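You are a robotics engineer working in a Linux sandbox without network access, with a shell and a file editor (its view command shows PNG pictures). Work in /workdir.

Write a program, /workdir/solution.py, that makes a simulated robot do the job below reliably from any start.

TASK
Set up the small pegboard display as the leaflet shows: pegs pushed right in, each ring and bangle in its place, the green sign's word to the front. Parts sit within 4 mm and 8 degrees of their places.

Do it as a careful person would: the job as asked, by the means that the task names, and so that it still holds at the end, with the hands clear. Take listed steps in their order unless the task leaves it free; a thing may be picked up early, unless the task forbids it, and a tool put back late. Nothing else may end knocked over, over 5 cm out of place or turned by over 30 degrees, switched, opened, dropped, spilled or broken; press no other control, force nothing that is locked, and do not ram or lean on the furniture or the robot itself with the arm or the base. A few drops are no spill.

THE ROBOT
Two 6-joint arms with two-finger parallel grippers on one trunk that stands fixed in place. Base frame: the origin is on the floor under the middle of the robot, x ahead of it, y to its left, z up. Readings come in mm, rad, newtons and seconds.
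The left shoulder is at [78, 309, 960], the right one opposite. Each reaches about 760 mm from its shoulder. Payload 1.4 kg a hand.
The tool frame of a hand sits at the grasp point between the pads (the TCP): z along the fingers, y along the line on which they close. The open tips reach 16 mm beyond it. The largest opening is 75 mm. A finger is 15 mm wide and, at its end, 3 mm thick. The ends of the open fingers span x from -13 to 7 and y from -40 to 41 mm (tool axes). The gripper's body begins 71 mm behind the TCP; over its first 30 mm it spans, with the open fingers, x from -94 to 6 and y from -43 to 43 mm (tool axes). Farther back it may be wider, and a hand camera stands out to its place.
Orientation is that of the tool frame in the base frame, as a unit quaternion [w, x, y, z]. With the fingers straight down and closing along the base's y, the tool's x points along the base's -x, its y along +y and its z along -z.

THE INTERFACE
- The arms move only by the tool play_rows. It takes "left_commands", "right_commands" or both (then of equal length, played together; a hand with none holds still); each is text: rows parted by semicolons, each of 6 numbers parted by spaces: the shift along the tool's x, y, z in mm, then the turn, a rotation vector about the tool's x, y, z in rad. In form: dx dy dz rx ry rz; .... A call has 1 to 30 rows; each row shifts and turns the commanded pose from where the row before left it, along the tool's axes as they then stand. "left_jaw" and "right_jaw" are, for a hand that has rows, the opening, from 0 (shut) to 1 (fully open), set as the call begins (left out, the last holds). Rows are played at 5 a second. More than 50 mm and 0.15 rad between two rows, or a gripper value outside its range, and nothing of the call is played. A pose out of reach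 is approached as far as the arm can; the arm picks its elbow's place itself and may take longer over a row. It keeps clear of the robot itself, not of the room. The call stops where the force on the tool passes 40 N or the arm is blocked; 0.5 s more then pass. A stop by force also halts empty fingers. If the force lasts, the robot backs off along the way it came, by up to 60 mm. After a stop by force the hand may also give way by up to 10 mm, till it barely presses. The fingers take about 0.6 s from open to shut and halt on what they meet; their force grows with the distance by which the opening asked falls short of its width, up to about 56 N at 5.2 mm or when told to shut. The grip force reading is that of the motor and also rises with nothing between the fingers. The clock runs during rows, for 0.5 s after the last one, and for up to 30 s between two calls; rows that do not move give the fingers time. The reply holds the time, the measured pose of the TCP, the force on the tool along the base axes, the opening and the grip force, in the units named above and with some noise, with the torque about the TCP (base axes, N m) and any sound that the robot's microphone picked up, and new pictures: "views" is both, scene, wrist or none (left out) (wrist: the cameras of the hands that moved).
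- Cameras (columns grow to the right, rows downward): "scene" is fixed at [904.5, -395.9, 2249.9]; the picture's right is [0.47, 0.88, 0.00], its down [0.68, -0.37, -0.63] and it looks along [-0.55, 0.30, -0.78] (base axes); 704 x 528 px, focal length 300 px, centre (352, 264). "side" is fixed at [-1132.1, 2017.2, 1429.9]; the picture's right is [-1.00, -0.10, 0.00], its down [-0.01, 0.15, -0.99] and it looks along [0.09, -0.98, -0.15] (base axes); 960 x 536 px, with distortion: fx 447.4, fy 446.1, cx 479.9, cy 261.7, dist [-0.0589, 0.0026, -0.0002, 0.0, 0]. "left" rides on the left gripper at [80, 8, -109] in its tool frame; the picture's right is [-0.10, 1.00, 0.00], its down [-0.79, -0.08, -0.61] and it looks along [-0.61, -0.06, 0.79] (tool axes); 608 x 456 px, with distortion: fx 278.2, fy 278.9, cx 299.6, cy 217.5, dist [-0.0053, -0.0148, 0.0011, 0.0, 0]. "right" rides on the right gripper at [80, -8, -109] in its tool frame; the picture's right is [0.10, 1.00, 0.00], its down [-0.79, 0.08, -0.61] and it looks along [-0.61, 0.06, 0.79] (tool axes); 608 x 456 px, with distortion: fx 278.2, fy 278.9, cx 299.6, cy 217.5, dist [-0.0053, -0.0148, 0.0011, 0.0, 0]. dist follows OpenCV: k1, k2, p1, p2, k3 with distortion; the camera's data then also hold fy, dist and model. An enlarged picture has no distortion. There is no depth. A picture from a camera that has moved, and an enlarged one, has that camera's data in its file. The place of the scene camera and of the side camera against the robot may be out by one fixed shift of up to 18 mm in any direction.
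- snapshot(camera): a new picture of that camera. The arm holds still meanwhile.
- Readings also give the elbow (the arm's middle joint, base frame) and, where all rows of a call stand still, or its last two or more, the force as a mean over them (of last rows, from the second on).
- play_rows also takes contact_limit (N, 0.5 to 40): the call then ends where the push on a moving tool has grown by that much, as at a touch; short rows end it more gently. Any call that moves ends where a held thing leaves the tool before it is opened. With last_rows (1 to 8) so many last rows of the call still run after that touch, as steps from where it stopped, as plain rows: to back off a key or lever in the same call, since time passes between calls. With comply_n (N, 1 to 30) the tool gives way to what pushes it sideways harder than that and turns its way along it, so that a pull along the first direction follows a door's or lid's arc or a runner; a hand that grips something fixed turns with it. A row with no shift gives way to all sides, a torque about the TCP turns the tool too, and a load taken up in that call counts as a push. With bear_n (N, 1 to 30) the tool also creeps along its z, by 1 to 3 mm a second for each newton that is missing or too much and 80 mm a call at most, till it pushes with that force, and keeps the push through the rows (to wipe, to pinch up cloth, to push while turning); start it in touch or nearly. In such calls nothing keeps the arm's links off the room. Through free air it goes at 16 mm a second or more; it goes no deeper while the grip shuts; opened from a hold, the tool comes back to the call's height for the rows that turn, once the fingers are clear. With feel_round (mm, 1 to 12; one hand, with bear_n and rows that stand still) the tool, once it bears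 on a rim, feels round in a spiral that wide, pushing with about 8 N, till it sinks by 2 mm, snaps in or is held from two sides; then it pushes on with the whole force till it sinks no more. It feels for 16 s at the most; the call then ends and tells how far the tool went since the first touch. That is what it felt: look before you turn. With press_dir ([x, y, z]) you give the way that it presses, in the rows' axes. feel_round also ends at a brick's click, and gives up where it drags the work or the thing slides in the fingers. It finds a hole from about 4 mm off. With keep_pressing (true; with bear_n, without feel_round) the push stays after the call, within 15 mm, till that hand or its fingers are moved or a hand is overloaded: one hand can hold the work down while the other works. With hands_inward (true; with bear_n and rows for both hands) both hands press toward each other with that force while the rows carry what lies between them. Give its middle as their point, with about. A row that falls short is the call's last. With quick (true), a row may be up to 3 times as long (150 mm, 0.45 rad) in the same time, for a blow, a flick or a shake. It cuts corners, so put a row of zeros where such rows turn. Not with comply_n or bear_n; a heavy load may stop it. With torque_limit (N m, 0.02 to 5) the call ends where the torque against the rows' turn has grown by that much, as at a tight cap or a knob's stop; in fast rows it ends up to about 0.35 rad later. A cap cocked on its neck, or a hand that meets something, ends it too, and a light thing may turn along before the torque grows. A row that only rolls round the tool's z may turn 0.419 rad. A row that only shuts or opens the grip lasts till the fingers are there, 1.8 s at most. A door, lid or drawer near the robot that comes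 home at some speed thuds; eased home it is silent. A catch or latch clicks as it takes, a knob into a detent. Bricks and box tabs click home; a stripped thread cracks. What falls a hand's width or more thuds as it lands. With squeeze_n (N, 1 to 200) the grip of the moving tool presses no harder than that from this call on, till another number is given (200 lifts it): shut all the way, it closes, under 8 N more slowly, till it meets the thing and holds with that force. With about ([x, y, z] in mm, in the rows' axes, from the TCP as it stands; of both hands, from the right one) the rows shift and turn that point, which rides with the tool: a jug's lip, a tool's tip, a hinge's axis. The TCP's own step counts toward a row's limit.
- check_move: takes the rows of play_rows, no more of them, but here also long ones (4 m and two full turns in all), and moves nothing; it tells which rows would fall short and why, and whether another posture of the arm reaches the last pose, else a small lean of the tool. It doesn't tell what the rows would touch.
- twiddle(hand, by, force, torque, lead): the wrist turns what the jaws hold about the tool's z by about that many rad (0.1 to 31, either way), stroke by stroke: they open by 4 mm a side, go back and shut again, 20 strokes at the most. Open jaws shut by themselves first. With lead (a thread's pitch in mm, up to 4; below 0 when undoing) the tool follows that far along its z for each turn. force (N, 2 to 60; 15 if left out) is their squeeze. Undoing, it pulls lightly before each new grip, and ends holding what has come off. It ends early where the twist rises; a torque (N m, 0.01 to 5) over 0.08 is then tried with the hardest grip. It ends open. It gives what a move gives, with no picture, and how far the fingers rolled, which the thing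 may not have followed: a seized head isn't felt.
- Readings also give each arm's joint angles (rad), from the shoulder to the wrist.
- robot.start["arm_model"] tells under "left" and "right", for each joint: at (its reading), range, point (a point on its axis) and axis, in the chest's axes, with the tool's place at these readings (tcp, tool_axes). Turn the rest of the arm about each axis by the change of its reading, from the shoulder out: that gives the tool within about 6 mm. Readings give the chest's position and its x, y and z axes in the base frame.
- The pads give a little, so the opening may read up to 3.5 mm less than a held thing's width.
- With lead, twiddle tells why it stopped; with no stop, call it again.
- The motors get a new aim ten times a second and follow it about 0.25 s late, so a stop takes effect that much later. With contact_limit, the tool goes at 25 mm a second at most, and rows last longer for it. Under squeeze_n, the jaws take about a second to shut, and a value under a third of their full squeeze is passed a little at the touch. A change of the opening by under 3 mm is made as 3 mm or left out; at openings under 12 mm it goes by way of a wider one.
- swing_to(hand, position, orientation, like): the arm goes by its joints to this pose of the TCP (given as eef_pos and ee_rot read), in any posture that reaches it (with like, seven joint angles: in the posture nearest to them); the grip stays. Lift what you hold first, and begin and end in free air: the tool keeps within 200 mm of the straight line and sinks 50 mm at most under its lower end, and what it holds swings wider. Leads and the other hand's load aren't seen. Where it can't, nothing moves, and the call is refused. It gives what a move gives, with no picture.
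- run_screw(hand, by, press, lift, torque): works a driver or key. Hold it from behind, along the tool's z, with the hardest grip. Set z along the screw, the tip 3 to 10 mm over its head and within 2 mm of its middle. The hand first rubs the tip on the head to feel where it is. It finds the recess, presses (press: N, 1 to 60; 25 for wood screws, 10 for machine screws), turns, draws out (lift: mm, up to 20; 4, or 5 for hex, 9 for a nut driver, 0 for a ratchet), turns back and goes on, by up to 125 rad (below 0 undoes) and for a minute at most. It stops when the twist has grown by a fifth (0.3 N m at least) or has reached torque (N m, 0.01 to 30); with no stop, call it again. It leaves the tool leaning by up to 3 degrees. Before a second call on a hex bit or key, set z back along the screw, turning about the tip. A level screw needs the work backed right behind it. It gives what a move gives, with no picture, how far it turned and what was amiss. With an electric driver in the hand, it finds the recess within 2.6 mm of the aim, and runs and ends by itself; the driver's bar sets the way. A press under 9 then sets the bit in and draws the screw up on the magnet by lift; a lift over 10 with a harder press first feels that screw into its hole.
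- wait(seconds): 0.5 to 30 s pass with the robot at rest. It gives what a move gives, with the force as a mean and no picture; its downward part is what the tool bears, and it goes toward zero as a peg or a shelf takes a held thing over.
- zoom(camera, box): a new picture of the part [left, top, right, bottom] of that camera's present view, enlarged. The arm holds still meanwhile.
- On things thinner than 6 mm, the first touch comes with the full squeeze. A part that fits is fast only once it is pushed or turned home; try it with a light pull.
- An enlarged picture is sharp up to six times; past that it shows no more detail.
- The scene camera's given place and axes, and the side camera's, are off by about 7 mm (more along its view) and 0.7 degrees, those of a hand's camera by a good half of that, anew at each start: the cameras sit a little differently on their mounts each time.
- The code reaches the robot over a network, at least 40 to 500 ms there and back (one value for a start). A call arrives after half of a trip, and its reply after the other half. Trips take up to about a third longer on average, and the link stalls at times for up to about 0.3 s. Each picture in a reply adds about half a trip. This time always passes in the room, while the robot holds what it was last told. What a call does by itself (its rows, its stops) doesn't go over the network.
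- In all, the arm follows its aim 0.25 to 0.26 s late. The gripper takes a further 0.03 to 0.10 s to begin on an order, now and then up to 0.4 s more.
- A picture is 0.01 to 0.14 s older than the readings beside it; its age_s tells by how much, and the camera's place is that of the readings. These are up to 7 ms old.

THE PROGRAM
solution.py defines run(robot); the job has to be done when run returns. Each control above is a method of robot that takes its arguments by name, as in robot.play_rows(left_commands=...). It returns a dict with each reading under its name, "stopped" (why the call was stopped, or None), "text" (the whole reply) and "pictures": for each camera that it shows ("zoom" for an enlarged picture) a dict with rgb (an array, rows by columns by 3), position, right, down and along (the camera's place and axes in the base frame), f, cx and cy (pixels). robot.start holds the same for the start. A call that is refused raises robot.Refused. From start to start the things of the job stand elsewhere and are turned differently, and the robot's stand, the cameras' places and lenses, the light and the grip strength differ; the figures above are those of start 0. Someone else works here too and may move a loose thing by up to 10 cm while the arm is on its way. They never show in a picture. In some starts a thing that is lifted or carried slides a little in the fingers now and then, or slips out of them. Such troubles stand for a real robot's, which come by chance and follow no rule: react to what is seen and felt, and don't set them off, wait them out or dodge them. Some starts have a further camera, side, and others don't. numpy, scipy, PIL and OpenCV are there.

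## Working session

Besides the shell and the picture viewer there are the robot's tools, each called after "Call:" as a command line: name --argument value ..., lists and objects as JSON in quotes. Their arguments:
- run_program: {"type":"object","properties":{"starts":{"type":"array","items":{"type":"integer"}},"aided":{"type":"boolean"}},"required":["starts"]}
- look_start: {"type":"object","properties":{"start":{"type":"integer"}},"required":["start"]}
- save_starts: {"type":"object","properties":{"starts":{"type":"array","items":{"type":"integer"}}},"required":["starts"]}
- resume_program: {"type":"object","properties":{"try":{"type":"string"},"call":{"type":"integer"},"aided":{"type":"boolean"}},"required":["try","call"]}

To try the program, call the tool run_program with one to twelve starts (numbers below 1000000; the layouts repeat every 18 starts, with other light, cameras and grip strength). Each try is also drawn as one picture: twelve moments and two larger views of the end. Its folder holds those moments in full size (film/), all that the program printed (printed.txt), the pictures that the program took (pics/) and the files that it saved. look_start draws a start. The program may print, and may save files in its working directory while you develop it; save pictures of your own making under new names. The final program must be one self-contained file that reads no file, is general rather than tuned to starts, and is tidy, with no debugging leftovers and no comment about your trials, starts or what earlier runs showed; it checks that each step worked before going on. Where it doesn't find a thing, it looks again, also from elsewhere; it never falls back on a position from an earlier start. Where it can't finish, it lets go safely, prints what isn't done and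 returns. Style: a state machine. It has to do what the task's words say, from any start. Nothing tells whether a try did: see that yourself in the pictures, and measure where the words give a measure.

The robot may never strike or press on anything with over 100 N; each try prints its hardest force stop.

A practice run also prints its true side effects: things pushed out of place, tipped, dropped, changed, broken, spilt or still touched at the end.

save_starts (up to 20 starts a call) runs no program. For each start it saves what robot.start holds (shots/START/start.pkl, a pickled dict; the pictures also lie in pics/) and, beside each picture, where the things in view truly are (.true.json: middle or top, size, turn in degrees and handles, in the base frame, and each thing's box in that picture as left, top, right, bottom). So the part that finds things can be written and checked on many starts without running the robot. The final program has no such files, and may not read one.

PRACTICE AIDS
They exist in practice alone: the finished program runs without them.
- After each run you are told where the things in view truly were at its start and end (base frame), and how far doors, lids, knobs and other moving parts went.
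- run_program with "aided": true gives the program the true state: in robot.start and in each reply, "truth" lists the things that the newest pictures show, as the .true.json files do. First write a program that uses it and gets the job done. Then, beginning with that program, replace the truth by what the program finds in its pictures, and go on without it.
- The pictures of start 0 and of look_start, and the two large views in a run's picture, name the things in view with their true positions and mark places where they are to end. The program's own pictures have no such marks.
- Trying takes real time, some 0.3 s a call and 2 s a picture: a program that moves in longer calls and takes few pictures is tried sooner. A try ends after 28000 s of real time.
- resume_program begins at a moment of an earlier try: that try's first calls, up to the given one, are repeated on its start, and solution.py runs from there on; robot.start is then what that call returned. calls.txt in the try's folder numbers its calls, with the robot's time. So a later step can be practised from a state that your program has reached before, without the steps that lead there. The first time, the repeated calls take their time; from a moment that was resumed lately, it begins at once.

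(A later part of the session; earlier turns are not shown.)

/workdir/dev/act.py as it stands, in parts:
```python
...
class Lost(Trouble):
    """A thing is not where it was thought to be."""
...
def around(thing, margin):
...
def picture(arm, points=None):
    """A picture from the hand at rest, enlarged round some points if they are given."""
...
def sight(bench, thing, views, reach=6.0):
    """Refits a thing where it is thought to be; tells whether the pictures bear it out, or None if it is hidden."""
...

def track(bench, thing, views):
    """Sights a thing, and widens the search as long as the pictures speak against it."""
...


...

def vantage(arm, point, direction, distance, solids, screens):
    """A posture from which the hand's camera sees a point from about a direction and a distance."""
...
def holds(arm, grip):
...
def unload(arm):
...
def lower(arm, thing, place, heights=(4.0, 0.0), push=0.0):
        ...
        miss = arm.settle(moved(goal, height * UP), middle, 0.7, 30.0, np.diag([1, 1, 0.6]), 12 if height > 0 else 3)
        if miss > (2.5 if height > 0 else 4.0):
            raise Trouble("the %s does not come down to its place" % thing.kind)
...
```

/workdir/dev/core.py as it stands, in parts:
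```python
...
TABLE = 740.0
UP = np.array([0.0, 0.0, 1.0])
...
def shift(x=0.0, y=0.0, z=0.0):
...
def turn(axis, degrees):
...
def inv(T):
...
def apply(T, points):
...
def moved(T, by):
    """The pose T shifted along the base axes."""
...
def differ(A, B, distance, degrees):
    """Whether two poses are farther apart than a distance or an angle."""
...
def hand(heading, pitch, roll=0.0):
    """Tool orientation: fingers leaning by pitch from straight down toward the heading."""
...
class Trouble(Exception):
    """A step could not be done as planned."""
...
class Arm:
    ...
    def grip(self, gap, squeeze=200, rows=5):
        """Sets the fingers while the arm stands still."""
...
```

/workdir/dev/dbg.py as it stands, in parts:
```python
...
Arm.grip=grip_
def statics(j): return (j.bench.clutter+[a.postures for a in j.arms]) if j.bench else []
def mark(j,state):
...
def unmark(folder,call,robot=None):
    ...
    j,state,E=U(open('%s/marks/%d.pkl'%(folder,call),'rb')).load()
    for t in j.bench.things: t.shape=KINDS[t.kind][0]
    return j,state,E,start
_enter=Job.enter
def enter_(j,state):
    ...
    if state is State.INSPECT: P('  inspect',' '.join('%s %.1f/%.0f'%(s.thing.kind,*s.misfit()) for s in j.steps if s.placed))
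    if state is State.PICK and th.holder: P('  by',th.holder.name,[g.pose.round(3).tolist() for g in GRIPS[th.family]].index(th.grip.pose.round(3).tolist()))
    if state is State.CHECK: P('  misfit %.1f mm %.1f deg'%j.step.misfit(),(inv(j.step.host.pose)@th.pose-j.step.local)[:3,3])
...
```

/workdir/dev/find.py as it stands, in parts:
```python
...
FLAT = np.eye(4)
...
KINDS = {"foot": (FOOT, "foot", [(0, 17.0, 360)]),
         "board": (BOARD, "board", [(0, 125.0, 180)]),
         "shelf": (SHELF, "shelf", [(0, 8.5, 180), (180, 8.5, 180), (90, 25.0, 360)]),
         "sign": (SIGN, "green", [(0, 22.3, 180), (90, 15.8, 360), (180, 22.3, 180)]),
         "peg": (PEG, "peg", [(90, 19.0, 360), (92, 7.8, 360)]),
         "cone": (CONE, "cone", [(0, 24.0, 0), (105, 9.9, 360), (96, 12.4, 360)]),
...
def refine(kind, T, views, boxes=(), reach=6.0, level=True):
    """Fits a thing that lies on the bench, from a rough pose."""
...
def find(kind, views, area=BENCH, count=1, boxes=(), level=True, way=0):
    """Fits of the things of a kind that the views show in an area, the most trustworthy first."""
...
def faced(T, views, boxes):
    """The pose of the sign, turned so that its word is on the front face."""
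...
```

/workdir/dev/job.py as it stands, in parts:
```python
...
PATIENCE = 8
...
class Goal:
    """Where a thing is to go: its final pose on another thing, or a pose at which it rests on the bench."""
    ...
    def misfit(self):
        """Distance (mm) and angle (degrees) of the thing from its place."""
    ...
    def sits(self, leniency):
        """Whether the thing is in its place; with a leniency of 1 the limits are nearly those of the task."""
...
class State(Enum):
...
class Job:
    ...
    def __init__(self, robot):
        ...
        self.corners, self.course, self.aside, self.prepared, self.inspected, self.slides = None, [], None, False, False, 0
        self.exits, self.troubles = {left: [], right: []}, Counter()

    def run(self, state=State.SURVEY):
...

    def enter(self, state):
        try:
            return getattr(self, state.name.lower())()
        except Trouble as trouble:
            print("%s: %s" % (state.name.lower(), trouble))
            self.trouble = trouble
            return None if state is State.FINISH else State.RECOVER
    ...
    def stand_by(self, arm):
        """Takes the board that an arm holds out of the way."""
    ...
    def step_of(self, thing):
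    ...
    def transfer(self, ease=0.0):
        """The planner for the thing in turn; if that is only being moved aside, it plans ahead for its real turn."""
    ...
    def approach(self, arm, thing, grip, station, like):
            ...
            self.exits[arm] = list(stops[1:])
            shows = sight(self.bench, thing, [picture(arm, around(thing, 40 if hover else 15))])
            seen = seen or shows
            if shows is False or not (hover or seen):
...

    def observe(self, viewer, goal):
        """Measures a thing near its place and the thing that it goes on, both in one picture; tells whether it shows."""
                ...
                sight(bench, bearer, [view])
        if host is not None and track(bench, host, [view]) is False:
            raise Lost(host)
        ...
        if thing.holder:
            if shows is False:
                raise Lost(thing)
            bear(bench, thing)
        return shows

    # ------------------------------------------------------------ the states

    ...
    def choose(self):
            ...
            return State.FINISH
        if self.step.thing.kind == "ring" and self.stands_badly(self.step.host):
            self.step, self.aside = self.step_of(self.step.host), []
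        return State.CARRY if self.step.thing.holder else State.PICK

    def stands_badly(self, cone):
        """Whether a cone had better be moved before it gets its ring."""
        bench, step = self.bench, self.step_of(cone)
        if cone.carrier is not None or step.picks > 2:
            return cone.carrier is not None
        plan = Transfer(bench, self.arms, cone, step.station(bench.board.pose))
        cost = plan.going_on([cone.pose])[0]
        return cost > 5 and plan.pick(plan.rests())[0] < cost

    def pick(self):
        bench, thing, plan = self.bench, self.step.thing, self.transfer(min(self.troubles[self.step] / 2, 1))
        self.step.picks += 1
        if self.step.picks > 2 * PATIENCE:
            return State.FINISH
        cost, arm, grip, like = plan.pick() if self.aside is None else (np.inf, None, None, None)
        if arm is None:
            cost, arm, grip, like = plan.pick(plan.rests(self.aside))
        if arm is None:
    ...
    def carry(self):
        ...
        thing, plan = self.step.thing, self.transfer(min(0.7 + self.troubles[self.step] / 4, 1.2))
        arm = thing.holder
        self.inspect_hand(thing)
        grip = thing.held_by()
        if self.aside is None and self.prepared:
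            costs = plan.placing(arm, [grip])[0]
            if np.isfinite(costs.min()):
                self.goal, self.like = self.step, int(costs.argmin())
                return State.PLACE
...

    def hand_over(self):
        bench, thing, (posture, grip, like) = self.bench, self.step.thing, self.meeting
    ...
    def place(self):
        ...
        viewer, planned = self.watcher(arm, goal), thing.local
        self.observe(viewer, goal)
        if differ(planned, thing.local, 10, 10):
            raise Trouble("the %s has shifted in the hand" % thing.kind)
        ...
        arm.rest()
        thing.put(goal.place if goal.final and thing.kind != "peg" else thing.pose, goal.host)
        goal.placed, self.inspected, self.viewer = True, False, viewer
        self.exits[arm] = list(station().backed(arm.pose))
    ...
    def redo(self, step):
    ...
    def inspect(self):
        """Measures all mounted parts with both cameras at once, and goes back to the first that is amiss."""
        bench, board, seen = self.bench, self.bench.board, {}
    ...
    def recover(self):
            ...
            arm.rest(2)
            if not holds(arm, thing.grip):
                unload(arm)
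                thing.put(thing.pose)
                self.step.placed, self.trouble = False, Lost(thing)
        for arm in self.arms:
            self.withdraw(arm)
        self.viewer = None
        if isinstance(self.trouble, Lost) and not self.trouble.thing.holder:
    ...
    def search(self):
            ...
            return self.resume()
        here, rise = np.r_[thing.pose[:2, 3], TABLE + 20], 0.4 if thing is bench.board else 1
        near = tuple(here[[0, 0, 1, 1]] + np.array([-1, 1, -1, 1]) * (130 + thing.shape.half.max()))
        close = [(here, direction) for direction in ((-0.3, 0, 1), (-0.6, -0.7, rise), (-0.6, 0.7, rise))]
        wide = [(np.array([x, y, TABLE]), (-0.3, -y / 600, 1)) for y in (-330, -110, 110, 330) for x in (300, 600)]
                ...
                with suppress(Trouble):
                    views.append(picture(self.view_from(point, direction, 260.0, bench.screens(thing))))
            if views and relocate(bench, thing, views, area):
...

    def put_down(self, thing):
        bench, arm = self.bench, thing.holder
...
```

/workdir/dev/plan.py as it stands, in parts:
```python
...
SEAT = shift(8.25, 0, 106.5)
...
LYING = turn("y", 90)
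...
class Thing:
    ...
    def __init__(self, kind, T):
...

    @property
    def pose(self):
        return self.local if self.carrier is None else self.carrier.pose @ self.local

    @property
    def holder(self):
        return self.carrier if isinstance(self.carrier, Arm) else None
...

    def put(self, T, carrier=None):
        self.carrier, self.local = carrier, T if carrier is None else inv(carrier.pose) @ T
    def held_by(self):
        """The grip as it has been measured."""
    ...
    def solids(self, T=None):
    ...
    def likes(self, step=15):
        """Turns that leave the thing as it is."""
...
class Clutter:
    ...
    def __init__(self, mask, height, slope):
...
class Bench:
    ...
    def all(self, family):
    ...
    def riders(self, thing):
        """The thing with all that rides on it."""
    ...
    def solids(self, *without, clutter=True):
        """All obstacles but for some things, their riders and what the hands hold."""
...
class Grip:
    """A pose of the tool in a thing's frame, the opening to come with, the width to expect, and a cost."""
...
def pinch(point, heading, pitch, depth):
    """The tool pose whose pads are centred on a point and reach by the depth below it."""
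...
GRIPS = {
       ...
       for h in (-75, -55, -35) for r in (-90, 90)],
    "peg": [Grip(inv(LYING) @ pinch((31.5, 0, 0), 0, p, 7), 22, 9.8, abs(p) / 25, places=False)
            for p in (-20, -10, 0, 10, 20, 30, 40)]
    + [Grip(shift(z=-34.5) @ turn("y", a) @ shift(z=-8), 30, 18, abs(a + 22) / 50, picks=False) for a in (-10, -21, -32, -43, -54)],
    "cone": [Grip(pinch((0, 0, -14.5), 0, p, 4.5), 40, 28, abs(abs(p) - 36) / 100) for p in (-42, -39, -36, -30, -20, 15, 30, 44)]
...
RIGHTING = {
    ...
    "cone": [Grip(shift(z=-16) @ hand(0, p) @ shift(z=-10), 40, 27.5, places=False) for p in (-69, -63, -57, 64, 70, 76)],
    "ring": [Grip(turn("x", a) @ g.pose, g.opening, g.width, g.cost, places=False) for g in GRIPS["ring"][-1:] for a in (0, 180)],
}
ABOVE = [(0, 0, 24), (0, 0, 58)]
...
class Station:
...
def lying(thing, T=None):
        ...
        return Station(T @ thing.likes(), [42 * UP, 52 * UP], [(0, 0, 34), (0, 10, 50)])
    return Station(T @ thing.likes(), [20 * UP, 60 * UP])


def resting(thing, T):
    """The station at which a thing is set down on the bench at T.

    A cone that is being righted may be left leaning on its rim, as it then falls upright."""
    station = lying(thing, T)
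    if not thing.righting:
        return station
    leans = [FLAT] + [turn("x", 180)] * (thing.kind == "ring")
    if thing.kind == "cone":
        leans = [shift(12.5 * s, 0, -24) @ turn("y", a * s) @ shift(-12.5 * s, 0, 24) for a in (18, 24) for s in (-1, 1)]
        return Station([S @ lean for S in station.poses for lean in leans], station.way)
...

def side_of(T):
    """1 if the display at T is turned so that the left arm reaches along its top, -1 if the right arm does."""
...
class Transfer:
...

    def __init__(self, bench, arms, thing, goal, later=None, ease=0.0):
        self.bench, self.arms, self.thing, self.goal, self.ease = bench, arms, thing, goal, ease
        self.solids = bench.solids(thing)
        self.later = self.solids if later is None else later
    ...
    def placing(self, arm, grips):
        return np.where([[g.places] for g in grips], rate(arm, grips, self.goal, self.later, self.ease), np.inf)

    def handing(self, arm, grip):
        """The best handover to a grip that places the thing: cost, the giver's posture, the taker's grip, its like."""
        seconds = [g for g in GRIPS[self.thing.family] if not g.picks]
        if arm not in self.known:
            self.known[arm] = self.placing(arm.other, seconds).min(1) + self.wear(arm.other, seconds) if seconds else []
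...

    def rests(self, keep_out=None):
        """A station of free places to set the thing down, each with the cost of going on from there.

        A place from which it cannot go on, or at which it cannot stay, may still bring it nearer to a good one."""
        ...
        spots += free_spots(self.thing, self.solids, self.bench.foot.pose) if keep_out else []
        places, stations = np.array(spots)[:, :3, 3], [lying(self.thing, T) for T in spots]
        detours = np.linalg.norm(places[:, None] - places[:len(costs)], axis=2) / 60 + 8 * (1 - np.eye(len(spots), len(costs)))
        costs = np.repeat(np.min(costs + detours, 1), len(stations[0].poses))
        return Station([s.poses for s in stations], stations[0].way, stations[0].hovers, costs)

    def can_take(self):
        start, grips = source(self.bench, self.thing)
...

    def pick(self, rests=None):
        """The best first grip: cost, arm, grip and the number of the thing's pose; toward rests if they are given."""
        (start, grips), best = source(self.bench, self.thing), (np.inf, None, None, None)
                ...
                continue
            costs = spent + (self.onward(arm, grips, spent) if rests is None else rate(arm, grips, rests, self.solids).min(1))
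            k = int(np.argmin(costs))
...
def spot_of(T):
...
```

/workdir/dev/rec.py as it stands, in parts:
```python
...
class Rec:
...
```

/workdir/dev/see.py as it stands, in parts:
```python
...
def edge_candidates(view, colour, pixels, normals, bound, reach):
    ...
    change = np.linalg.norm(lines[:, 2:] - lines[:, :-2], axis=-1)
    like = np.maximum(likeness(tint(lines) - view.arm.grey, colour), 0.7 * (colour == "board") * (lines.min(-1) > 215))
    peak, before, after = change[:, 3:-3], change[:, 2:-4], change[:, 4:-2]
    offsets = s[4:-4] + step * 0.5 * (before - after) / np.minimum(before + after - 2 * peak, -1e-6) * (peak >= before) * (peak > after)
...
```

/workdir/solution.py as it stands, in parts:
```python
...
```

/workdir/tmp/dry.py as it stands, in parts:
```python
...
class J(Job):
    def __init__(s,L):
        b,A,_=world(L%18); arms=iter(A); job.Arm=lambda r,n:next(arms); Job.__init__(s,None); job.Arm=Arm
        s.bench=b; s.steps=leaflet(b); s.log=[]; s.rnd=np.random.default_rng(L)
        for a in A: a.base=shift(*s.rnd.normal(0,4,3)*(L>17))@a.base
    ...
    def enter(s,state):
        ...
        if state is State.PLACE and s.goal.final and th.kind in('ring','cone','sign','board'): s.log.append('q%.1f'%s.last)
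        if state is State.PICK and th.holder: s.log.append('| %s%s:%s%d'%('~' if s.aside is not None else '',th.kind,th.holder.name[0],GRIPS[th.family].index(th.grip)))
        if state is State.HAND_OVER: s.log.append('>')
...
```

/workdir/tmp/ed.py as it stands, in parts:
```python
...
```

View /workdir/tmp/m.jpg

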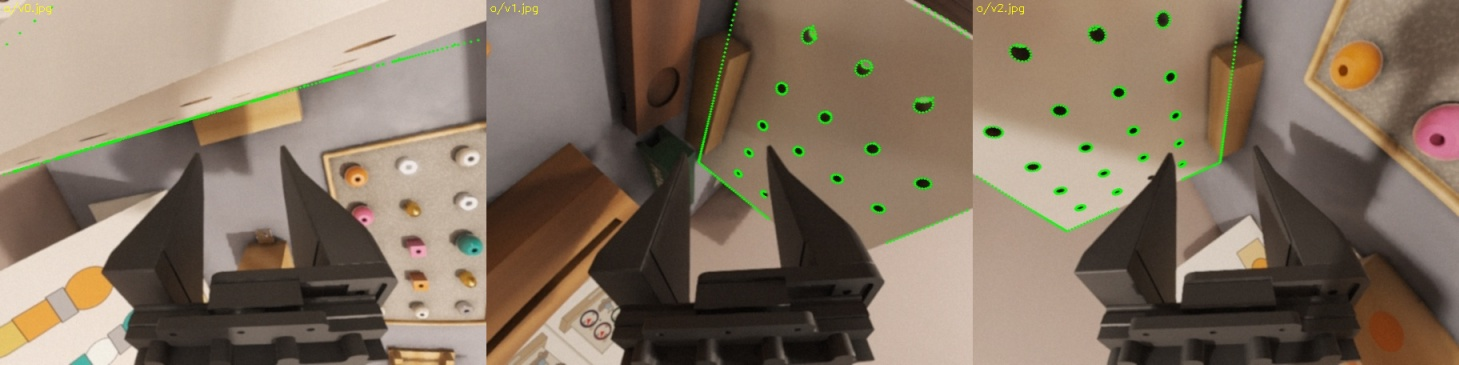

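```bash
cd /workdir/tmp; cat > e1.py <<'EOF'
from ed import *
sub('see.py','''    like = np.maximum(likeness(tint(lines) - view.arm.grey, colour), 0.7 * (colour == "board") * (lines.min(-1) > 215))
''','''    tints = tint(lines) - view.arm.grey
    like = likeness(tints, colour)
    if colour == "board":
        # In strong light the board looks white.
        like = np.maximum(like, 0.7 * (((tints[..., 0] > 0.33) & (np.abs(tints[..., 1:]).max(-1) < 0.1)) | (lines.min(-1) > 215)))
''')
sub('plan.py','''    def put(self, T, carrier=None):''','''    @property
    def righting(self):
        """Whether the thing has fallen over, or is held as it was taken up after that."""
        return self.toppled or (self.holder is not None and self.grip in RIGHTING.get(self.family, ()))

    def put(self, T, carrier=None):''',
'''    "ring": [Grip(turn("x", a) @ g.pose, g.opening, g.width, g.cost, places=False) for g in GRIPS["ring"][-1:] for a in (0, 180)],
''','''    "ring": [Grip(g.pose, g.opening, g.width, g.cost, places=False) for g in GRIPS["ring"][-1:]],
''','''    return Station(T @ thing.likes(), [20 * UP, 60 * UP])
''','''    flips = [FLAT] + [turn("x", 180)] * (thing.kind == "ring" and T[2, 2] < 0.7)
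    return Station([T @ flip @ thing.likes() for flip in flips], [20 * UP, 60 * UP])
''')
cut('plan.py','def resting(thing, T):','def side_of(','''def resting(thing, T):
    """The station at which a thing is set down at T. A cone that is being righted is left leaning on its rim."""
    station = lying(thing, T)
    if thing.kind != "cone" or not thing.righting:
        return station
    leans = [shift(12.5 * s, 0, -24) @ turn("y", a * s) @ shift(-12.5 * s, 0, 24) for a in (18, 24) for s in (-1, 1)]
    return Station([station.poses @ lean for lean in leans], station.way)


''')
sub('plan.py','''    def __init__(self, bench, arms, thing, goal, later=None, ease=0.0):
        self.bench, self.arms, self.thing, self.goal, self.ease = bench, arms, thing, goal, ease
''','''    def __init__(self, bench, arms, thing, goal, later=None, ease=0.0, final=True):
        self.bench, self.arms, self.thing, self.goal, self.ease, self.final = bench, arms, thing, goal, ease, final
''','''        return np.where([[g.places] for g in grips], rate(''','''        return np.where([[g.places or not self.final] for g in grips], rate(''',
'''        seconds = [g for g in GRIPS[self.thing.family] if not g.picks]
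''','''        seconds = [g for g in GRIPS[self.thing.family] if (self.thing.righting if g.picks else self.final)]
''','''    def rests(self, keep_out=None):
        """A station of free places to set the thing down, each with the cost of going on from there.
''','''    def by_rest(self, keep_out=None):
        """The transfer to a free place on the bench; each place has the cost of going on from there.
''','''[lying(self.thing, T) for T in spots]
        detours''','''[resting(self.thing, T) for T in spots]
        detours''','''        return Station([s.poses for s in stations], stations[0].way, stations[0].hovers, costs)

''','''        rests = Station([s.poses for s in stations], stations[0].way, stations[0].hovers, costs)
        return Transfer(self.bench, self.arms, self.thing, rests, ease=self.ease, final=False)

''','''    def pick(self, rests=None):
        """The best first grip: cost, arm, grip and the number of the thing's pose; toward rests if they are given."""''','''    def pick(self):
        """The best first grip: cost, arm, grip and the number of the thing's pose."""''',
'''spent + (self.onward(arm, grips, spent) if rests is None else rate(arm, grips, rests, self.solids).min(1))''','''spent + self.onward(arm, grips, spent)''')
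cut('act.py','def track(','def vantage(','''def track(bench, thing, views, reach=6.0):
    """Sights a thing, and widens the search as long as the pictures speak against it."""
    shows = sight(bench, thing, views, reach)
    if shows is False and reach < (20 if thing.shape.half.max() > 100 else 12):
        return track(bench, thing, views, reach + min(reach, 8) + 2)
    return shows


def relocate(bench, thing, views, area):
    """Searches an area of the bench for a thing that has been moved or has fallen; tells whether it was found."""
    others = [t.pose[:3, 3] for t in bench.things if t is not thing and t.kind == thing.kind]
    screens, best, T = bench.screens(*bench.riders(thing)), 0.55, None
    for way in range(len(KINDS[thing.kind][2])):
        for found in find(thing.kind, views, area, len(others) + 1, screens, way=way):
            if all(np.linalg.norm(found.pose[:3, 3] - p) > 15 for p in others):
                fits = [refine(thing.kind, found.pose, [view], screens, 3.0) for view in views]
                support = sum(f.support * f.seen for f in fits) / (sum(f.seen for f in fits) + 15)
                if support > best:
                    best, T = support, found.pose
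    if T is None:
        return False
    if thing.kind == "sign":
        T = faced(T, views, screens)
    if thing.carrier is bench.foot:
        T = max(T @ thing.likes(), key=lambda S: S[:3, 0] @ thing.pose[:3, 0])
        bench.foot.put(standing(spot_of(T @ inv(SEAT))))
    thing.put(T, bench.foot if thing.carrier is bench.foot else None)
    return True


''')
sub('act.py','''        if miss > (2.5 if height > 0 else 4.0):''','''        if miss > (2.5 + 0.1 * height if height > 0 else 4.0):''')
sub('job.py','''        self.exits, self.troubles = {left: [], right: []}, Counter()
''','''        self.exits, self.troubles, self.visits = {left: [], right: []}, Counter(), Counter()
''','''    def enter(self, state):
        try:
''','''    def enter(self, state):
        self.visits[self.step] += 1
        if self.visits[self.step] > 15 * PATIENCE:
            state = State.FINISH
        try:
''','''            shows = sight(self.bench, thing, [picture(arm, around(thing, 40 if hover else 15))])
''','''            shows = (track if hover else sight)(self.bench, thing, [picture(arm, around(thing, 40 if hover else 15))])
''','''    def observe(self, viewer, goal):''','''    def observe(self, viewer, goal, again=False):''',
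'''track(bench, host, [view]) is False:''','''track(bench, host, [view], 2.5 if again and host.kind == "cone" else 6.0) is False:''',
'''            self.observe(viewer, goal)
            if differ(first''','''            self.observe(viewer, goal, True)
            if differ(first''','''        if self.step.thing.kind == "ring" and self.stands_badly(self.step.host):
            self.step, self.aside = self.step_of(self.step.host), []
''','''        thing, host = self.step.thing, self.step.host
        if thing.kind == "ring" and self.stands_badly(host):
            self.step, self.aside = self.step_of(host), []
        elif thing.kind == "shelf" and self.bench.riders(thing)[1:]:
            self.step, self.aside = self.step_of(self.bench.riders(thing)[1]), []
        elif thing.kind == "board" and self.bench.riders(thing)[1:]:
            return State.FINISH
''','''        if cone.carrier is not None or step.picks > 2:
            return cone.carrier is not None
''','''        if cone.carrier is not None or cone.toppled:
            return True
        if step.picks > 2:
            return False
''','''plan.pick(plan.rests())[0] < cost''','''plan.by_rest().pick()[0] < cost''','''        if self.step.picks > 2 * PATIENCE:
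            return State.FINISH
''','','''plan.pick(plan.rests(self.aside))''','''plan.by_rest(self.aside).pick()''')
cut('job.py','''        grip = thing.held_by()
        if self.aside is None and self.prepared:''','    def hand_over(','''        state = self.aside is None and self.prepared and self.way_on(plan)
        if not state and thing is self.bench.board:
            self.prepared, self.corners, self.troubles[self.step] = False, None, self.troubles[self.step] + 1
            self.stand_by(arm)
            return State.PREPARE if self.troubles[self.step] < PATIENCE else State.FINISH
        state = state or self.way_on(plan.by_rest(self.aside))
        if not state:
            raise Trouble("the %s cannot be set down" % thing.kind)
        return state

    def way_on(self, plan):
        """The state that takes the held thing on to the goal of a transfer, if there is one."""
        thing = plan.thing
        costs = plan.placing(thing.holder, [thing.held_by()])[0]
        if np.isfinite(costs.min()):
            like = int(costs.argmin())
            self.goal, self.like = (self.step, like) if plan.final else (Goal(thing, None, plan.goal.poses[like]), 0)
            return State.PLACE
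        cost, *self.meeting = plan.handing(thing.holder, thing.held_by())
        return State.HAND_OVER if np.isfinite(cost) else None

''')
sub('job.py','''        thing.put(goal.place if goal.final and thing.kind != "peg" else thing.pose, goal.host)
''','''        if thing.kind == "cone" and not goal.final:
            thing.put(shift(*apply(thing.pose, -24 * UP)[:2], TABLE + 24))
        else:
            thing.put(goal.place if goal.final and thing.kind != "peg" else thing.pose, goal.host)
''','''        """Measures all mounted parts with both cameras at once, and goes back to the first that is amiss."""''',
'''        """Measures all mounted parts with both cameras at once; those that seem amiss are checked again."""''',
'''            if shows is False:
                step.done = False
                return State.CHOOSE
            if not step.sits(0.6 + step.misses / 8) and step.misses < 6:
                return self.redo(step)
''','''            if shows is False or not step.sits(0.6):
                step.done, step.misses = False, max(step.misses, 3)
''','''            if not holds(arm, thing.grip):
                unload(arm)
                thing.put(thing.pose)
                self.step.placed, self.trouble = False, Lost(thing)
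''','''            if not holds(arm, thing.grip):
                self.let_go(thing)
                step, self.trouble = self.step_of(thing), Lost(thing)
                if step.misfit()[0] < 20:
                    thing.put(step.place, step.host)
                    step.placed = True
''','''        here, rise = np.r_[thing.pose[:2, 3], TABLE + 20], 0.4 if thing is bench.board else 1
''','''        here = np.r_[thing.pose[:2, 3], TABLE + KINDS[thing.kind][2][0][1]]
        rise, distance = (0.4, 330.0) if thing is bench.board else (1.0, 260.0)
''','''for direction in ((-0.3, 0, 1), (-0.6''','''for direction in ((-0.3, 0, rise), (-0.6''','''direction, 260.0, bench.screens(thing))))''','''direction, distance, bench.screens(thing))))''',
'''            arm = thing.holder
            with suppress(Trouble):
                self.put_down(thing)
            thing.put(thing.pose)
            unload(arm)
            arm.grip(thing.grip.opening)
        for arm''','''            self.let_go(thing)
        for arm''','''    def put_down(self, thing):''','''    def let_go(self, thing):
        """Opens the hand that has had a thing; unless it is empty, that is done at a free place on the bench."""
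        arm = thing.holder
        if arm.gap > 3:
            with suppress(Trouble):
                self.put_down(thing)
        thing.put(thing.pose)
        unload(arm)
        arm.grip(thing.grip.opening)

    def put_down(self, thing):''')
sub('dbg.py','''[g.pose.round(3).tolist() for g in GRIPS[th.family]].index(th.grip.pose.round(3).tolist()))''','''ALL(th).index(th.grip))''',
'''    for t in j.bench.things: t.shape=KINDS[t.kind][0]
''','''    same=lambda t,g:next((h for h in ALL(t) if g is not None and np.allclose(h.pose,g.pose) and h.places==g.places),g)
    for t in j.bench.things: t.shape=KINDS[t.kind][0]; t.grip=same(t,t.grip)
    if j.meeting and j.step and j.meeting[1]: j.meeting[1]=same(j.step.thing,j.meeting[1])
    j.visits=getattr(j,'visits',Counter())
''','''def statics(j):''','''def ALL(t): return GRIPS[t.family]+RIGHTING.get(t.family,[])
def statics(j):''')
EOF
python e1.py; sed -i 's/GRIPS\[th.family\].index(th.grip)/(GRIPS[th.family]+RIGHTING.get(th.family,[])).index(th.grip)/' dry.py; cat ow.py; grep -n "rests\|resting(" ../dev/*.py
```

```text
"offline world"
from tr import *
from plan import *
def world(L):
    b,A,E=pickle.load(open('/workdir/tmp/w%d.pkl'%L,'rb'))
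    for a in A: a.postures=easy_postures(a); a.read=park(a); a.way=np.zeros(6)
    for t in b.things: t.shape=KINDS[t.kind][0]; t.tried=Counter(); t.seen=0
    b.put_in_order()
    return b,A,None
Arm.routes=0; Arm.synchronous=True
../dev/job.py:38:    """Where a thing is to go: its final pose on another thing, or a pose at which it rests on the bench."""
../dev/job.py:666:        rests = Station([T @ thing.likes() for T in places], [42 * UP])
../dev/job.py:667:        costs = rate(arm, [thing.held_by()], rests, bench.solids(), 1.2)[0]
../dev/job.py:669:            self.travel(arm, moved(rests.poses[costs.argmin()] @ inv(thing.local), 42 * UP))
../dev/job.py:670:            lower(arm, thing, rests.poses[costs.argmin()])
../dev/job.py:671:            self.exits[arm] = list(rests.backed(arm.pose))
../dev/plan.py:261:def resting(thing, T):
../dev/plan.py:477:        places, stations = np.array(spots)[:, :3, 3], [resting(self.thing, T) for T in spots]
../dev/plan.py:480:        rests = Station([s.poses for s in stations], stations[0].way, stations[0].hovers, costs)
../dev/plan.py:481:        return Transfer(self.bench, self.arms, self.thing, rests, ease=self.ease, final=False)
```

```bash
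cd /workdir/tmp; export OMP_NUM_THREADS=1 OPENBLAS_NUM_THREADS=1; sed -i 's/    b.put_in_order()/    b.put_in_order(); b.racked=b.board.pose/' ow.py
cat > dryt.py <<'EOF'
"dry run of righting: dryt.py L"
import sys; Ls=sys.argv[1:]; sys.argv=sys.argv[:1]
from dry import *
for L in map(int,Ls):
    for kind,way in (('shelf',1),('shelf',2),('cone',1),('cone',2),('ring',1),('sign',1),('sign',2),('peg',1)):
        t0=time.time(); j=J(L); b=j.bench
        corners=foot_plan(b,j.arms[0],0.6) if 0 else None
        F=standing([540,-30,16.]); b.foot.put(F); j.prepared=True; j.corners=[]
        th=b.all(kind)[0]
        for st in j.steps:
            if st.thing is th and (kind!='cone' or way==2): break
            if kind=='cone' and way==1 and st.host is th: break
            st.thing.put(st.place,st.host); st.done=st.placed=True
        for t in b.things[2:]:
            if t.carrier is None and t is not th and min(s.distance(t.pose[:3,3]) for s in b.foot.solids())<25+t.shape.half.max(): t.put(moved(t.pose,[2000,0,0]))
        tilt,h,_=KINDS[kind][2][way]
        spots=free_spots(b.sign,b.solids(th),F); S=min(spots,key=lambda S:np.linalg.norm(S[:2,3]-th.pose[:2,3])+j.rnd.uniform(0,60))
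        th.put(shift(*S[:2,3],TABLE+h)@turn('z',j.rnd.uniform(0,360))@turn('y',tilt))
        j.log.append('%s'%th.pose[:2,3].round()); state=State.CHOOSE
        while state not in (None,State.FINISH) and not j.step_of(th).done: state=j.enter(state)
        print('L%d'%L,kind,way,' '.join(j.log),'%.0fs'%(time.time()-t0),flush=True)
EOF
(timeout 550 python dryt.py 1 3 > d1.txt 2>&1 &) ; timeout 550 python dryt.py 2 4 > d2.txt 2>&1; cut -c1-330 d1.txt d2.txt
```

```text
L1 shelf 1 [300. 282.] | shelf:r43 > 4s
L1 shelf 2 [300. 282.] | shelf:l12 2s
Traceback (most recent call last):
  File "/workdir/tmp/dryt.py", line 20, in <module>
    while state not in (None,State.FINISH) and not j.step_of(th).done: state=j.enter(state)
                                                                             ~~~~~~~^^^^^^^
  File "/workdir/tmp/dry.py", line 33, in enter
    try: n=getattr(s,state.name.lower())()
           ~~~~~~~~~~~~~~~~~~~~~~~~~~~~~^^
  File "/workdir/dev/job.py", line 371, in pick
    cost, arm, grip, like = plan.pick() if self.aside is None else (np.inf, None, None, None)
                            ~~~~~~~~~^^
  File "/workdir/dev/plan.py", line 489, in pick
    (start, grips), best = source(self.bench, self.thing), (np.inf, None, None, None)
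                           ~~~~~~^^^^^^^^^^^^^^^^^^^^^^^^
  File "/workdir/dev/plan.py", line 305, in source
    return lying(thing), [g for g in GRIPS[thing.family] if g.picks and (g.places or len(bench.riders(thing)) == 1)]
           ~~~~~^^^^^^^
  File "/workdir/dev/plan.py", line 257, in lying
    flips = [FLAT] + [turn("x", 180)] * (thing.kind == "ring" and T[2, 2] < 0.7)
                     ~~~~~~~~~~~~~~~~~^~~~~~~~~~~~~~~~~~~~~~~~~~~~~~~~~~~~~~~~~~
TypeError: can't multiply sequence by non-int of type 'numpy.bool'
L2 shelf 1 [580. 240.] | shelf:l39 > 6s
L2 shelf 2 [580. 240.] | shelf:l13 4s
Traceback (most recent call last):
  File "/workdir/tmp/dryt.py", line 20, in <module>
    while state not in (None,State.FINISH) and not j.step_of(th).done: state=j.enter(state)
                                                                             ~~~~~~~^^^^^^^
  File "/workdir/tmp/dry.py", line 33, in enter
    try: n=getattr(s,state.name.lower())()
           ~~~~~~~~~~~~~~~~~~~~~~~~~~~~~^^
  File "/workdir/dev/job.py", line 371, in pick
    cost, arm, grip, like = plan.pick() if self.aside is None else (np.inf, None, None, None)
                            ~~~~~~~~~^^
  File "/workdir/dev/plan.py", line 489, in pick
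    (start, grips), best = source(self.bench, self.thing), (np.inf, None, None, None)
                           ~~~~~~^^^^^^^^^^^^^^^^^^^^^^^^
  File "/workdir/dev/plan.py", line 305, in source
    return lying(thing), [g for g in GRIPS[thing.family] if g.picks and (g.places or len(bench.riders(thing)) == 1)]
           ~~~~~^^^^^^^
  File "/workdir/dev/plan.py", line 257, in lying
    flips = [FLAT] + [turn("x", 180)] * (thing.kind == "ring" and T[2, 2] < 0.7)
                     ~~~~~~~~~~~~~~~~~^~~~~~~~~~~~~~~~~~~~~~~~~~~~~~~~~~~~~~~~~~
TypeError: can't multiply sequence by non-int of type 'numpy.bool'
```

```bash
cd /workdir/tmp; export OMP_NUM_THREADS=1 OPENBLAS_NUM_THREADS=1; python - <<'EOF'
from ed import *
sub('plan.py','''    flips = [FLAT] + [turn("x", 180)] * (thing.kind == "ring" and T[2, 2] < 0.7)
''','''    flips = [FLAT, turn("x", 180)] if thing.kind == "ring" and T[2, 2] < 0.7 else [FLAT]
''')
EOF
(timeout 550 python dryt.py 1 3 > d1.txt 2>&1 &) ; timeout 550 python dryt.py 2 4 > d2.txt 2>&1; sleep 10; cut -c1-330 d1.txt d2.txt
```

```text
L1 shelf 1 [300. 282.] | shelf:r43 > 4s
L1 shelf 2 [300. 282.] | shelf:l12 3s
L1 cone 1 [552. 184.] | ~cone:l19 rest[341, 99] | ring:r3 q1.4 | cone:l1 q1.3 17s
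L1 cone 2 [552. 184.] | cone:l19 rest[272, 283] | cone:l1 q1.3 11s
Traceback (most recent call last):
  File "/workdir/tmp/dry.py", line 33, in enter
    try: n=getattr(s,state.name.lower())()
           ~~~~~~~~~~~~~~~~~~~~~~~~~~~~~^^
  File "/workdir/dev/job.py", line 375, in pick
    raise Trouble("no hand can take the %s" % thing.kind)
core.Trouble: no hand can take the ring

During handling of the above exception, another exception occurred:

Traceback (most recent call last):
  File "/workdir/tmp/dryt.py", line 20, in <module>
    while state not in (None,State.FINISH) and not j.step_of(th).done: state=j.enter(state)
                                                                             ~~~~~~~^^^^^^^
  File "/workdir/tmp/dry.py", line 35, in enter
    s.log.append('TROUBLE %s %s: %s @%s'%(state.name,s.step and s.step.thing.kind,e,[f.name for f in traceback.extract_tb(e.__traceback__)][1:])); pickle.dump((s.__dict__,state),open('dry%d.pkl'%L,'wb'))
                                                                                                                                                                                                   ^
NameError: name 'L' is not defined
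L2 shelf 1 [580. 240.] | shelf:l39 > 7s
L2 shelf 2 [580. 240.] | shelf:l13 4s
L2 cone 1 [622. 128.] | ~cone:l17 rest[355, 85] | ring:r3 q1.4 | cone:l1 q1.4 17s
L2 cone 2 [622. 128.] | cone:l19 rest[314, 213] | cone:l1 q1.4 9s
Traceback (most recent call last):
  File "/workdir/tmp/dry.py", line 33, in enter
    try: n=getattr(s,state.name.lower())()
           ~~~~~~~~~~~~~~~~~~~~~~~~~~~~~^^
  File "/workdir/dev/job.py", line 375, in pick
    raise Trouble("no hand can take the %s" % thing.kind)
core.Trouble: no hand can take the ring

During handling of the above exception, another exception occurred:

Traceback (most recent call last):
  File "/workdir/tmp/dryt.py", line 20, in <module>
    while state not in (None,State.FINISH) and not j.step_of(th).done: state=j.enter(state)
                                                                             ~~~~~~~^^^^^^^
  File "/workdir/tmp/dry.py", line 35, in enter
    s.log.append('TROUBLE %s %s: %s @%s'%(state.name,s.step and s.step.thing.kind,e,[f.name for f in traceback.extract_tb(e.__traceback__)][1:])); pickle.dump((s.__dict__,state),open('dry%d.pkl'%L,'wb'))
                                                                                                                                                                                                   ^
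NameError: name 'L' is not defined
```

```bash
cd /workdir/tmp; export OMP_NUM_THREADS=1 OPENBLAS_NUM_THREADS=1; python - <<'EOF'
from ed import *
sub('plan.py','''    flips = [FLAT, turn("x", 180)] if thing.kind == "ring" and T[2, 2] < 0.7 else [FLAT]
    return Station([T @ flip @ thing.likes() for flip in flips], [20 * UP, 60 * UP])
''','''    return Station(T @ thing.likes(), [20 * UP, 60 * UP])
''','''    "ring": [Grip(g.pose, g.opening, g.width, g.cost, places=False) for g in GRIPS["ring"][-1:]],
}
''','''    "ring": [Grip(hand(0, p) @ shift(z=-12), 36, 22.7, places=False) for p in (-80, -70, 70, 80, 90)],
}
# Round things that are being righted are let go leaning on their rims, by these angles, and then fall upright.
LEANS = {"cone": (-24, -18, 18, 24), "ring": (-48, -38, 38, 48)}
''')
cut('plan.py','def resting(thing, T):','def side_of(','''def resting(thing, T):
    """The station at which a thing is set down at T."""
    station = lying(thing, T)
    if not thing.righting or thing.kind not in LEANS:
        return station
    rims = [(shift(np.sign(a) * thing.shape.r[0], 0, thing.shape.z[0]), a) for a in LEANS[thing.kind]]
    return Station([station.poses @ rim @ turn("y", a) @ inv(rim) for rim, a in rims], station.way)


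''')
sub('job.py','''        if thing.kind == "cone" and not goal.final:
            thing.put(shift(*apply(thing.pose, -24 * UP)[:2], TABLE + 24))
''','''        if thing.kind in LEANS and not goal.final:
            thing.put(shift(*apply(thing.pose, thing.shape.z[0] * UP)[:2], TABLE - thing.shape.z[0]))
''')
EOF
sed -i "s/open('dry%d.pkl'%L,'wb')/open('dry%d.pkl'%s.L,'wb')/; s/s.bench=b; s.steps/s.L=L; s.bench=b; s.steps/" dry.py
sed -i "s/for kind,way in (('shelf',1),('shelf',2),('cone',1),('cone',2),/for kind,way in (/" dryt.py
(timeout 550 python dryt.py 1 3 > d1.txt 2>&1 &) ; timeout 550 python dryt.py 2 4 > d2.txt 2>&1; sleep 10; cut -c1-330 d1.txt d2.txt
```

```text
L2 ring 1 [622. 128.] | ~cone:r6 rest[314, 114] | ring:l8 rest[358, 75] | ring:r3 q1.5 28s
L2 sign 1 [538. 184.] TROUBLE PICK sign: no hand can take the sign @['pick'] 2s
L2 sign 2 [538. 184.] | sign:l53 > rest[342, 72] | sign:l24 q0.9 6s
L2 peg 1 [622. 128.] TROUBLE PICK peg: no hand can take the peg @['pick'] 6s
L4 ring 1 [678.  30.] TROUBLE PICK ring: no hand can take the ring @['pick'] 2s
L4 sign 1 [622. 142.] | sign:l56 > rest[510, -236] | sign:l24 q0.9 7s
L4 sign 2 [622. 142.] | sign:l44 > rest[496, 170] | sign:l14 q0.8 4s
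L4 peg 1 [678.  72.] TROUBLE PICK peg: no hand can take the peg @['pick'] 5s
```

```bash
cd /workdir/tmp; sleep 20; cut -c1-330 d1.txt; pgrep -a python
```

```text
(no output)
```

```bash
cd /workdir/tmp; export OMP_NUM_THREADS=1 OPENBLAS_NUM_THREADS=1; kill 25312; sed -i "s/while state not in (None,State.FINISH) and not j.step_of(th).done: state=j.enter(state)/for _ in range(25):\n            if state in (None,State.FINISH) or j.step_of(th).done: break\n            state=j.enter(state); j.log.append(state and state.name[:2].lower() or '')/" dryt.py
sed -i "s/spots=free_spots(b.sign,b.solids(th),F); /spots=[S for S in free_spots(b.sign,b.solids(th),F) if S[0,3]<480] or [th.pose]; /" dryt.py
(timeout 550 python dryt.py 1 3 > d1.txt 2>&1 &) ; timeout 550 python dryt.py 2 4 > d2.txt 2>&1; sleep 10; cut -c1-330 d1.txt d2.txt
```

```text
L1 ring 1 [398. 128.] pi | ring:l9 ca pl rest[443, 183] ch pi | ring:l3 ca pl rest[482, 184] ch pi | ring:l4 ca pl rest[482, 184] ch pi | ring:l3 ca pl rest[482, 184] ch pi | ring:l2 ca pl rest[482, 184] ch pi | ring:l4 ca pl rest[524, 184] ch pi 40s
L1 sign 1 [426. 240.] pi | sign:l65 ca ha > ca pl rest[356, 114] ch pi | sign:l24 ca pl q0.9 ch ch 9s
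L1 sign 2 [426. 240.] pi | sign:l52 ca ha > ca pl rest[440, -208] ch pi | sign:l24 ca pl q0.9 ch ch 12s
L1 peg 1 [384. 142.] pi | peg:r5 ca ha > ca pl pr ch ch 10s
L3 ring 1 [468. 282.] pi | ~cone:l16 ca pl rest[412, 282] ch pi | ring:l11 ca pl rest[499, 197] ch pi | ring:l3 ca pl q2.1 ch ch 15s
L3 sign 1 [440. 352.] pi | sign:l59 ca ha > ca pl rest[328, 142] ch pi | sign:l24 ca pl q1.0 ch ch 8s
L2 ring 1 [ 467. -261.] pi | ~cone:r6 ca pl rest[314, 114] ch pi | ring:r11 ca pl rest[513, -306] ch pi | ring:r3 ca pl q1.4 ch ch 33s
L2 sign 1 [454. 170.] pi TROUBLE PICK sign: no hand can take the sign @['pick'] ch 3s
L2 sign 2 [454. 170.] pi | sign:r50 ca ha > ca pl q0.8 ch ch 3s
L2 peg 1 [263.  61.] pi TROUBLE PICK peg: no hand can take the peg @['pick'] ch 7s
L4 ring 1 [ 589. -295.] pi | ring:r11 ca pl rest[541, -292] ch pi | ring:r3 ca pl rest[538, -292] ch pi | ring:r4 ca pl rest[538, -292] ch pi | ring:r3 ca pl rest[538, -292] ch pi | ring:r4 ca pl rest[538, -292] ch pi | ring:r2 ca pl rest[412, -292] ch pi 19s
L4 sign 1 [468. 170.] pi TROUBLE PICK sign: no hand can take the sign @['pick'] ch 3s
L4 sign 2 [468. 170.] pi | sign:l48 ca ha > ca pl rest[426, -278] ch pi | sign:l24 ca pl q1.0 ch ch 11s
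L4 peg 1 [372.  48.] pi | peg:r4 ca ha > ca pl pr ch ch 7s
```

```bash
cd /workdir/tmp; export OMP_NUM_THREADS=1 OPENBLAS_NUM_THREADS=1; python - <<'EOF'
from ed import *
sub('plan.py','''    "peg": [Grip(inv(LYING) @ pinch((31.5, 0, 0), 0, p, 7), 22, 9.8, abs(p) / 25, places=False)
            for p in (-20, -10, 0, 10, 20, 30, 40)]
''','''    "peg": [Grip(inv(LYING) @ pinch((31.5, 0, 0), h, p, 7), 22, 9.8, abs(p) / 25 + h / 60, places=False)
            for h, p in [(0, p) for p in (-20, -10, 0, 10, 20, 30, 40)] + [(180, 10), (180, 35)]]
''')
EOF
cat > b3.py <<'EOF'
import sys; sys.argv=sys.argv[:1]
from dry import *
j=J(2); b=j.bench; F=standing([540,-30,16.]); b.foot.put(F); j.prepared=True; j.corners=[]
for kind,way in (('sign',1),('peg',1),('cone',1),('shelf',1),('shelf',2)):
  th=b.all(kind)[0]
  for t in b.things[1:]: t.put(moved(t.pose,[2000,0,0]))
  for st in j.steps:
    if st.thing is th: break
    st.thing.put(st.place,st.host); st.done=st.placed=True
  j.step=j.step_of(th); j.aside=None
  for xy in ((400,170),(330,-60),(520,-300)):
    out=[]
    for yaw in range(0,360,30):
        tilt,h,_=KINDS[kind][2][way]
        th.put(shift(*xy,TABLE+h)@turn('z',yaw)@turn('y',tilt)); plan=j.transfer(0.5)
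        t=plan.can_take(); c=plan.pick()[0]; r=plan.by_rest().pick()[0] if t and np.isinf(c) else 0
        out.append('-' if not t else 'D' if np.isfinite(c) else 'R' if np.isfinite(r) else 'x')
    print(kind,way,xy,''.join(out),flush=True)
EOF
timeout 570 python b3.py
```

```text
sign 1 (400, 170) DRRRDDDRRDDD
sign 1 (330, -60) DDDDDDDDDDDD
sign 1 (520, -300) DDDDDDDDDDDD
peg 1 (400, 170) DDDDDDDDDDDD
peg 1 (330, -60) DDDDDDDDDDDD
peg 1 (520, -300) DDDDDDDDDDDD
cone 1 (400, 170) R-RRRRRRRRR-
cone 1 (330, -60) -RRRRRRRRRRR
cone 1 (520, -300) ---RRRRRRR--
shelf 1 (400, 170) DDDDDDDDDDDD
shelf 1 (330, -60) DDDDDDDDDDDD
shelf 1 (520, -300) DDDDDDDDDDDD
shelf 2 (400, 170) DDDDDDDDDDDD
shelf 2 (330, -60) DDDDDDDDDDDD
shelf 2 (520, -300) DDDDDDDDDDDD
```

```bash
cd /workdir; cd tmp; export OMP_NUM_THREADS=1 OPENBLAS_NUM_THREADS=1; pgrep -a python; (timeout 560 python dry.py 0 10 14 > d1.txt 2>&1 &) ; timeout 560 python dry.py 12 5 8 > d2.txt 2>&1; sleep 20; cut -c1-700 d1.txt d2.txt
```

```text
L0 (PREPARE 16s) | ~shelf:l2 rest[412, 282] | ~sign:l3 rest[678, 366] slide[538.0, 79.0, 36.0] | board:l3 q1.6 | peg:r4 > | peg:r3 > | peg:r3 > | peg:r2 > | peg:r2 > | peg:r2 > | shelf:l10 > | ~cone:r6 rest[356, 128] | ring:r3 q1.2 | cone:l3 q1.3 | ~cone:r7 rest[538, -292] | ~cone:r8 rest[370, 212] | ring:r5 q1.1 | cone:l1 q1.4 | orange:r5 | teal:r0 | pink:r0 | purple:r2 rest[496, -124] | purple:l4 | sign:l3 q1.2 [573, 223] 94s
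L10 | ~ring:r3 rest[384, 44] | ~cone:r6 rest[426, 100] | ~cone:r15 rest[370, 2] | ~orange:r2 rest[384, -152] | ~teal:r7 rest[384, -348] | ~pink:r9 rest[664, -334] | ~purple:r8 rest[538, -68] | ~purple:l3 rest[622, 380] | ~ring:r6 rest[594, -348] slide[663.0, -90.0, -156.0] slide[664.0, -90.0, -74.0] slide[542.0, -196.0, -44.0] | board:l11 > q1.5 | peg:l5 > | peg:l5 > | peg:l4 > | peg:l4 > | peg:r3 > | peg:r3 > | shelf:l6 > | ~cone:l7 rest[538, 2] | ring:r4 q1.2 | cone:r1 q1.1 | ring:r3 q1.7 | cone:r2 q1.4 | orange:r7 | teal:r8 | pink:r8 | purple:l8 rest[398, 86] | purple:r3 | sign:l3 rest[552, 156] | sign:l2 rest[426, 156] | sign:r8 q1.4 [740, 273] 117s
L12 (PREPARE 16s) | ~cone:r6 rest[412, -26] | ~cone:r6 rest[370, 198] | ~sign:l2 rest[622, 478] slide[571.0, 105.0, 168.0] slide[572.0, 104.0, 90.0] slide[536.0, 89.0, 36.0] | board:l2 q1.4 | peg:r4 > | peg:r3 > | peg:r2 > | peg:r3 > | peg:r2 > | peg:r2 > | shelf:l10 > | ring:r3 q1.6 | cone:l2 q1.5 | ring:r5 q1.2 | cone:l0 q1.4 | orange:r6 | teal:r0 | pink:l3 | purple:r0 | sign:l3 q1.2 [558, 211] 92s
L5 (PREPARE 15s) slide[541.0, 14.0, 17.0] | board:l3 q1.1 | peg:l4 > | peg:r4 > | peg:r3 > | peg:r3 > | peg:r2 > | peg:r3 > | shelf:l10 > | ~cone:r7 rest[328, 170] | ring:r4 q1.3 | cone:l1 q1.5 | ~cone:r6 rest[328, 170] | ring:r4 q1.3 | cone:l1 q1.2 | orange:r6 | teal:r0 | pink:r0 | purple:r0 | sign:l4 q1.0 [497, 199] 69s
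L8 (PREPARE 17s) | ~cone:l10 rest[244, 310] | ~cone:r7 rest[229, 1] slide[533.0, 74.0, 27.0] | board:l2 q1.4 | peg:l3 > | peg:r4 > | peg:r4 > | peg:l2 > | peg:l2 > | peg:r4 > | shelf:l6 > | ring:l5 q2.6 | cone:l1 q1.6 | ~cone:r6 rest[244, 128] | ring:r4 q1.7 | cone:l1 q1.4 | orange:r6 | teal:r6 | pink:l3 | purple:l4 | sign:l22 q1.0 [543, 205] 109s
```

```bash
cd /workdir; cut -c1-600 tmp/d1.txt | tail -1; python tmp/build.py; python -c "
import ast;s=open('solution.py').read();ast.parse(s);print(len(s.splitlines()))
import solution"; python -m pyflakes solution.py 2>&1 | head
```

```text
L14 (PREPARE 30s) slide[556.0, 44.0, 32.0] | board:l2 q1.2 | peg:l4 rest[328, -40] | peg:r2 > | peg:l4 > | peg:l3 > | peg:l2 > | peg:l2 > | peg:l2 > | shelf:l6 > | ~cone:l7 rest[384, 296] | ring:r4 rest[286, 226] | ring:l3 q2.3 | cone:l1 q1.4 | ~cone:l6 rest[370, 310] | ring:l5 q2.6 | cone:l0 q1.2 | orange:l3 | teal:l3 | pink:l3 | purple:l4 | sign:l4 q1.3 [555, 211] 116s
3007
python3.13: No module named pyflakes
```

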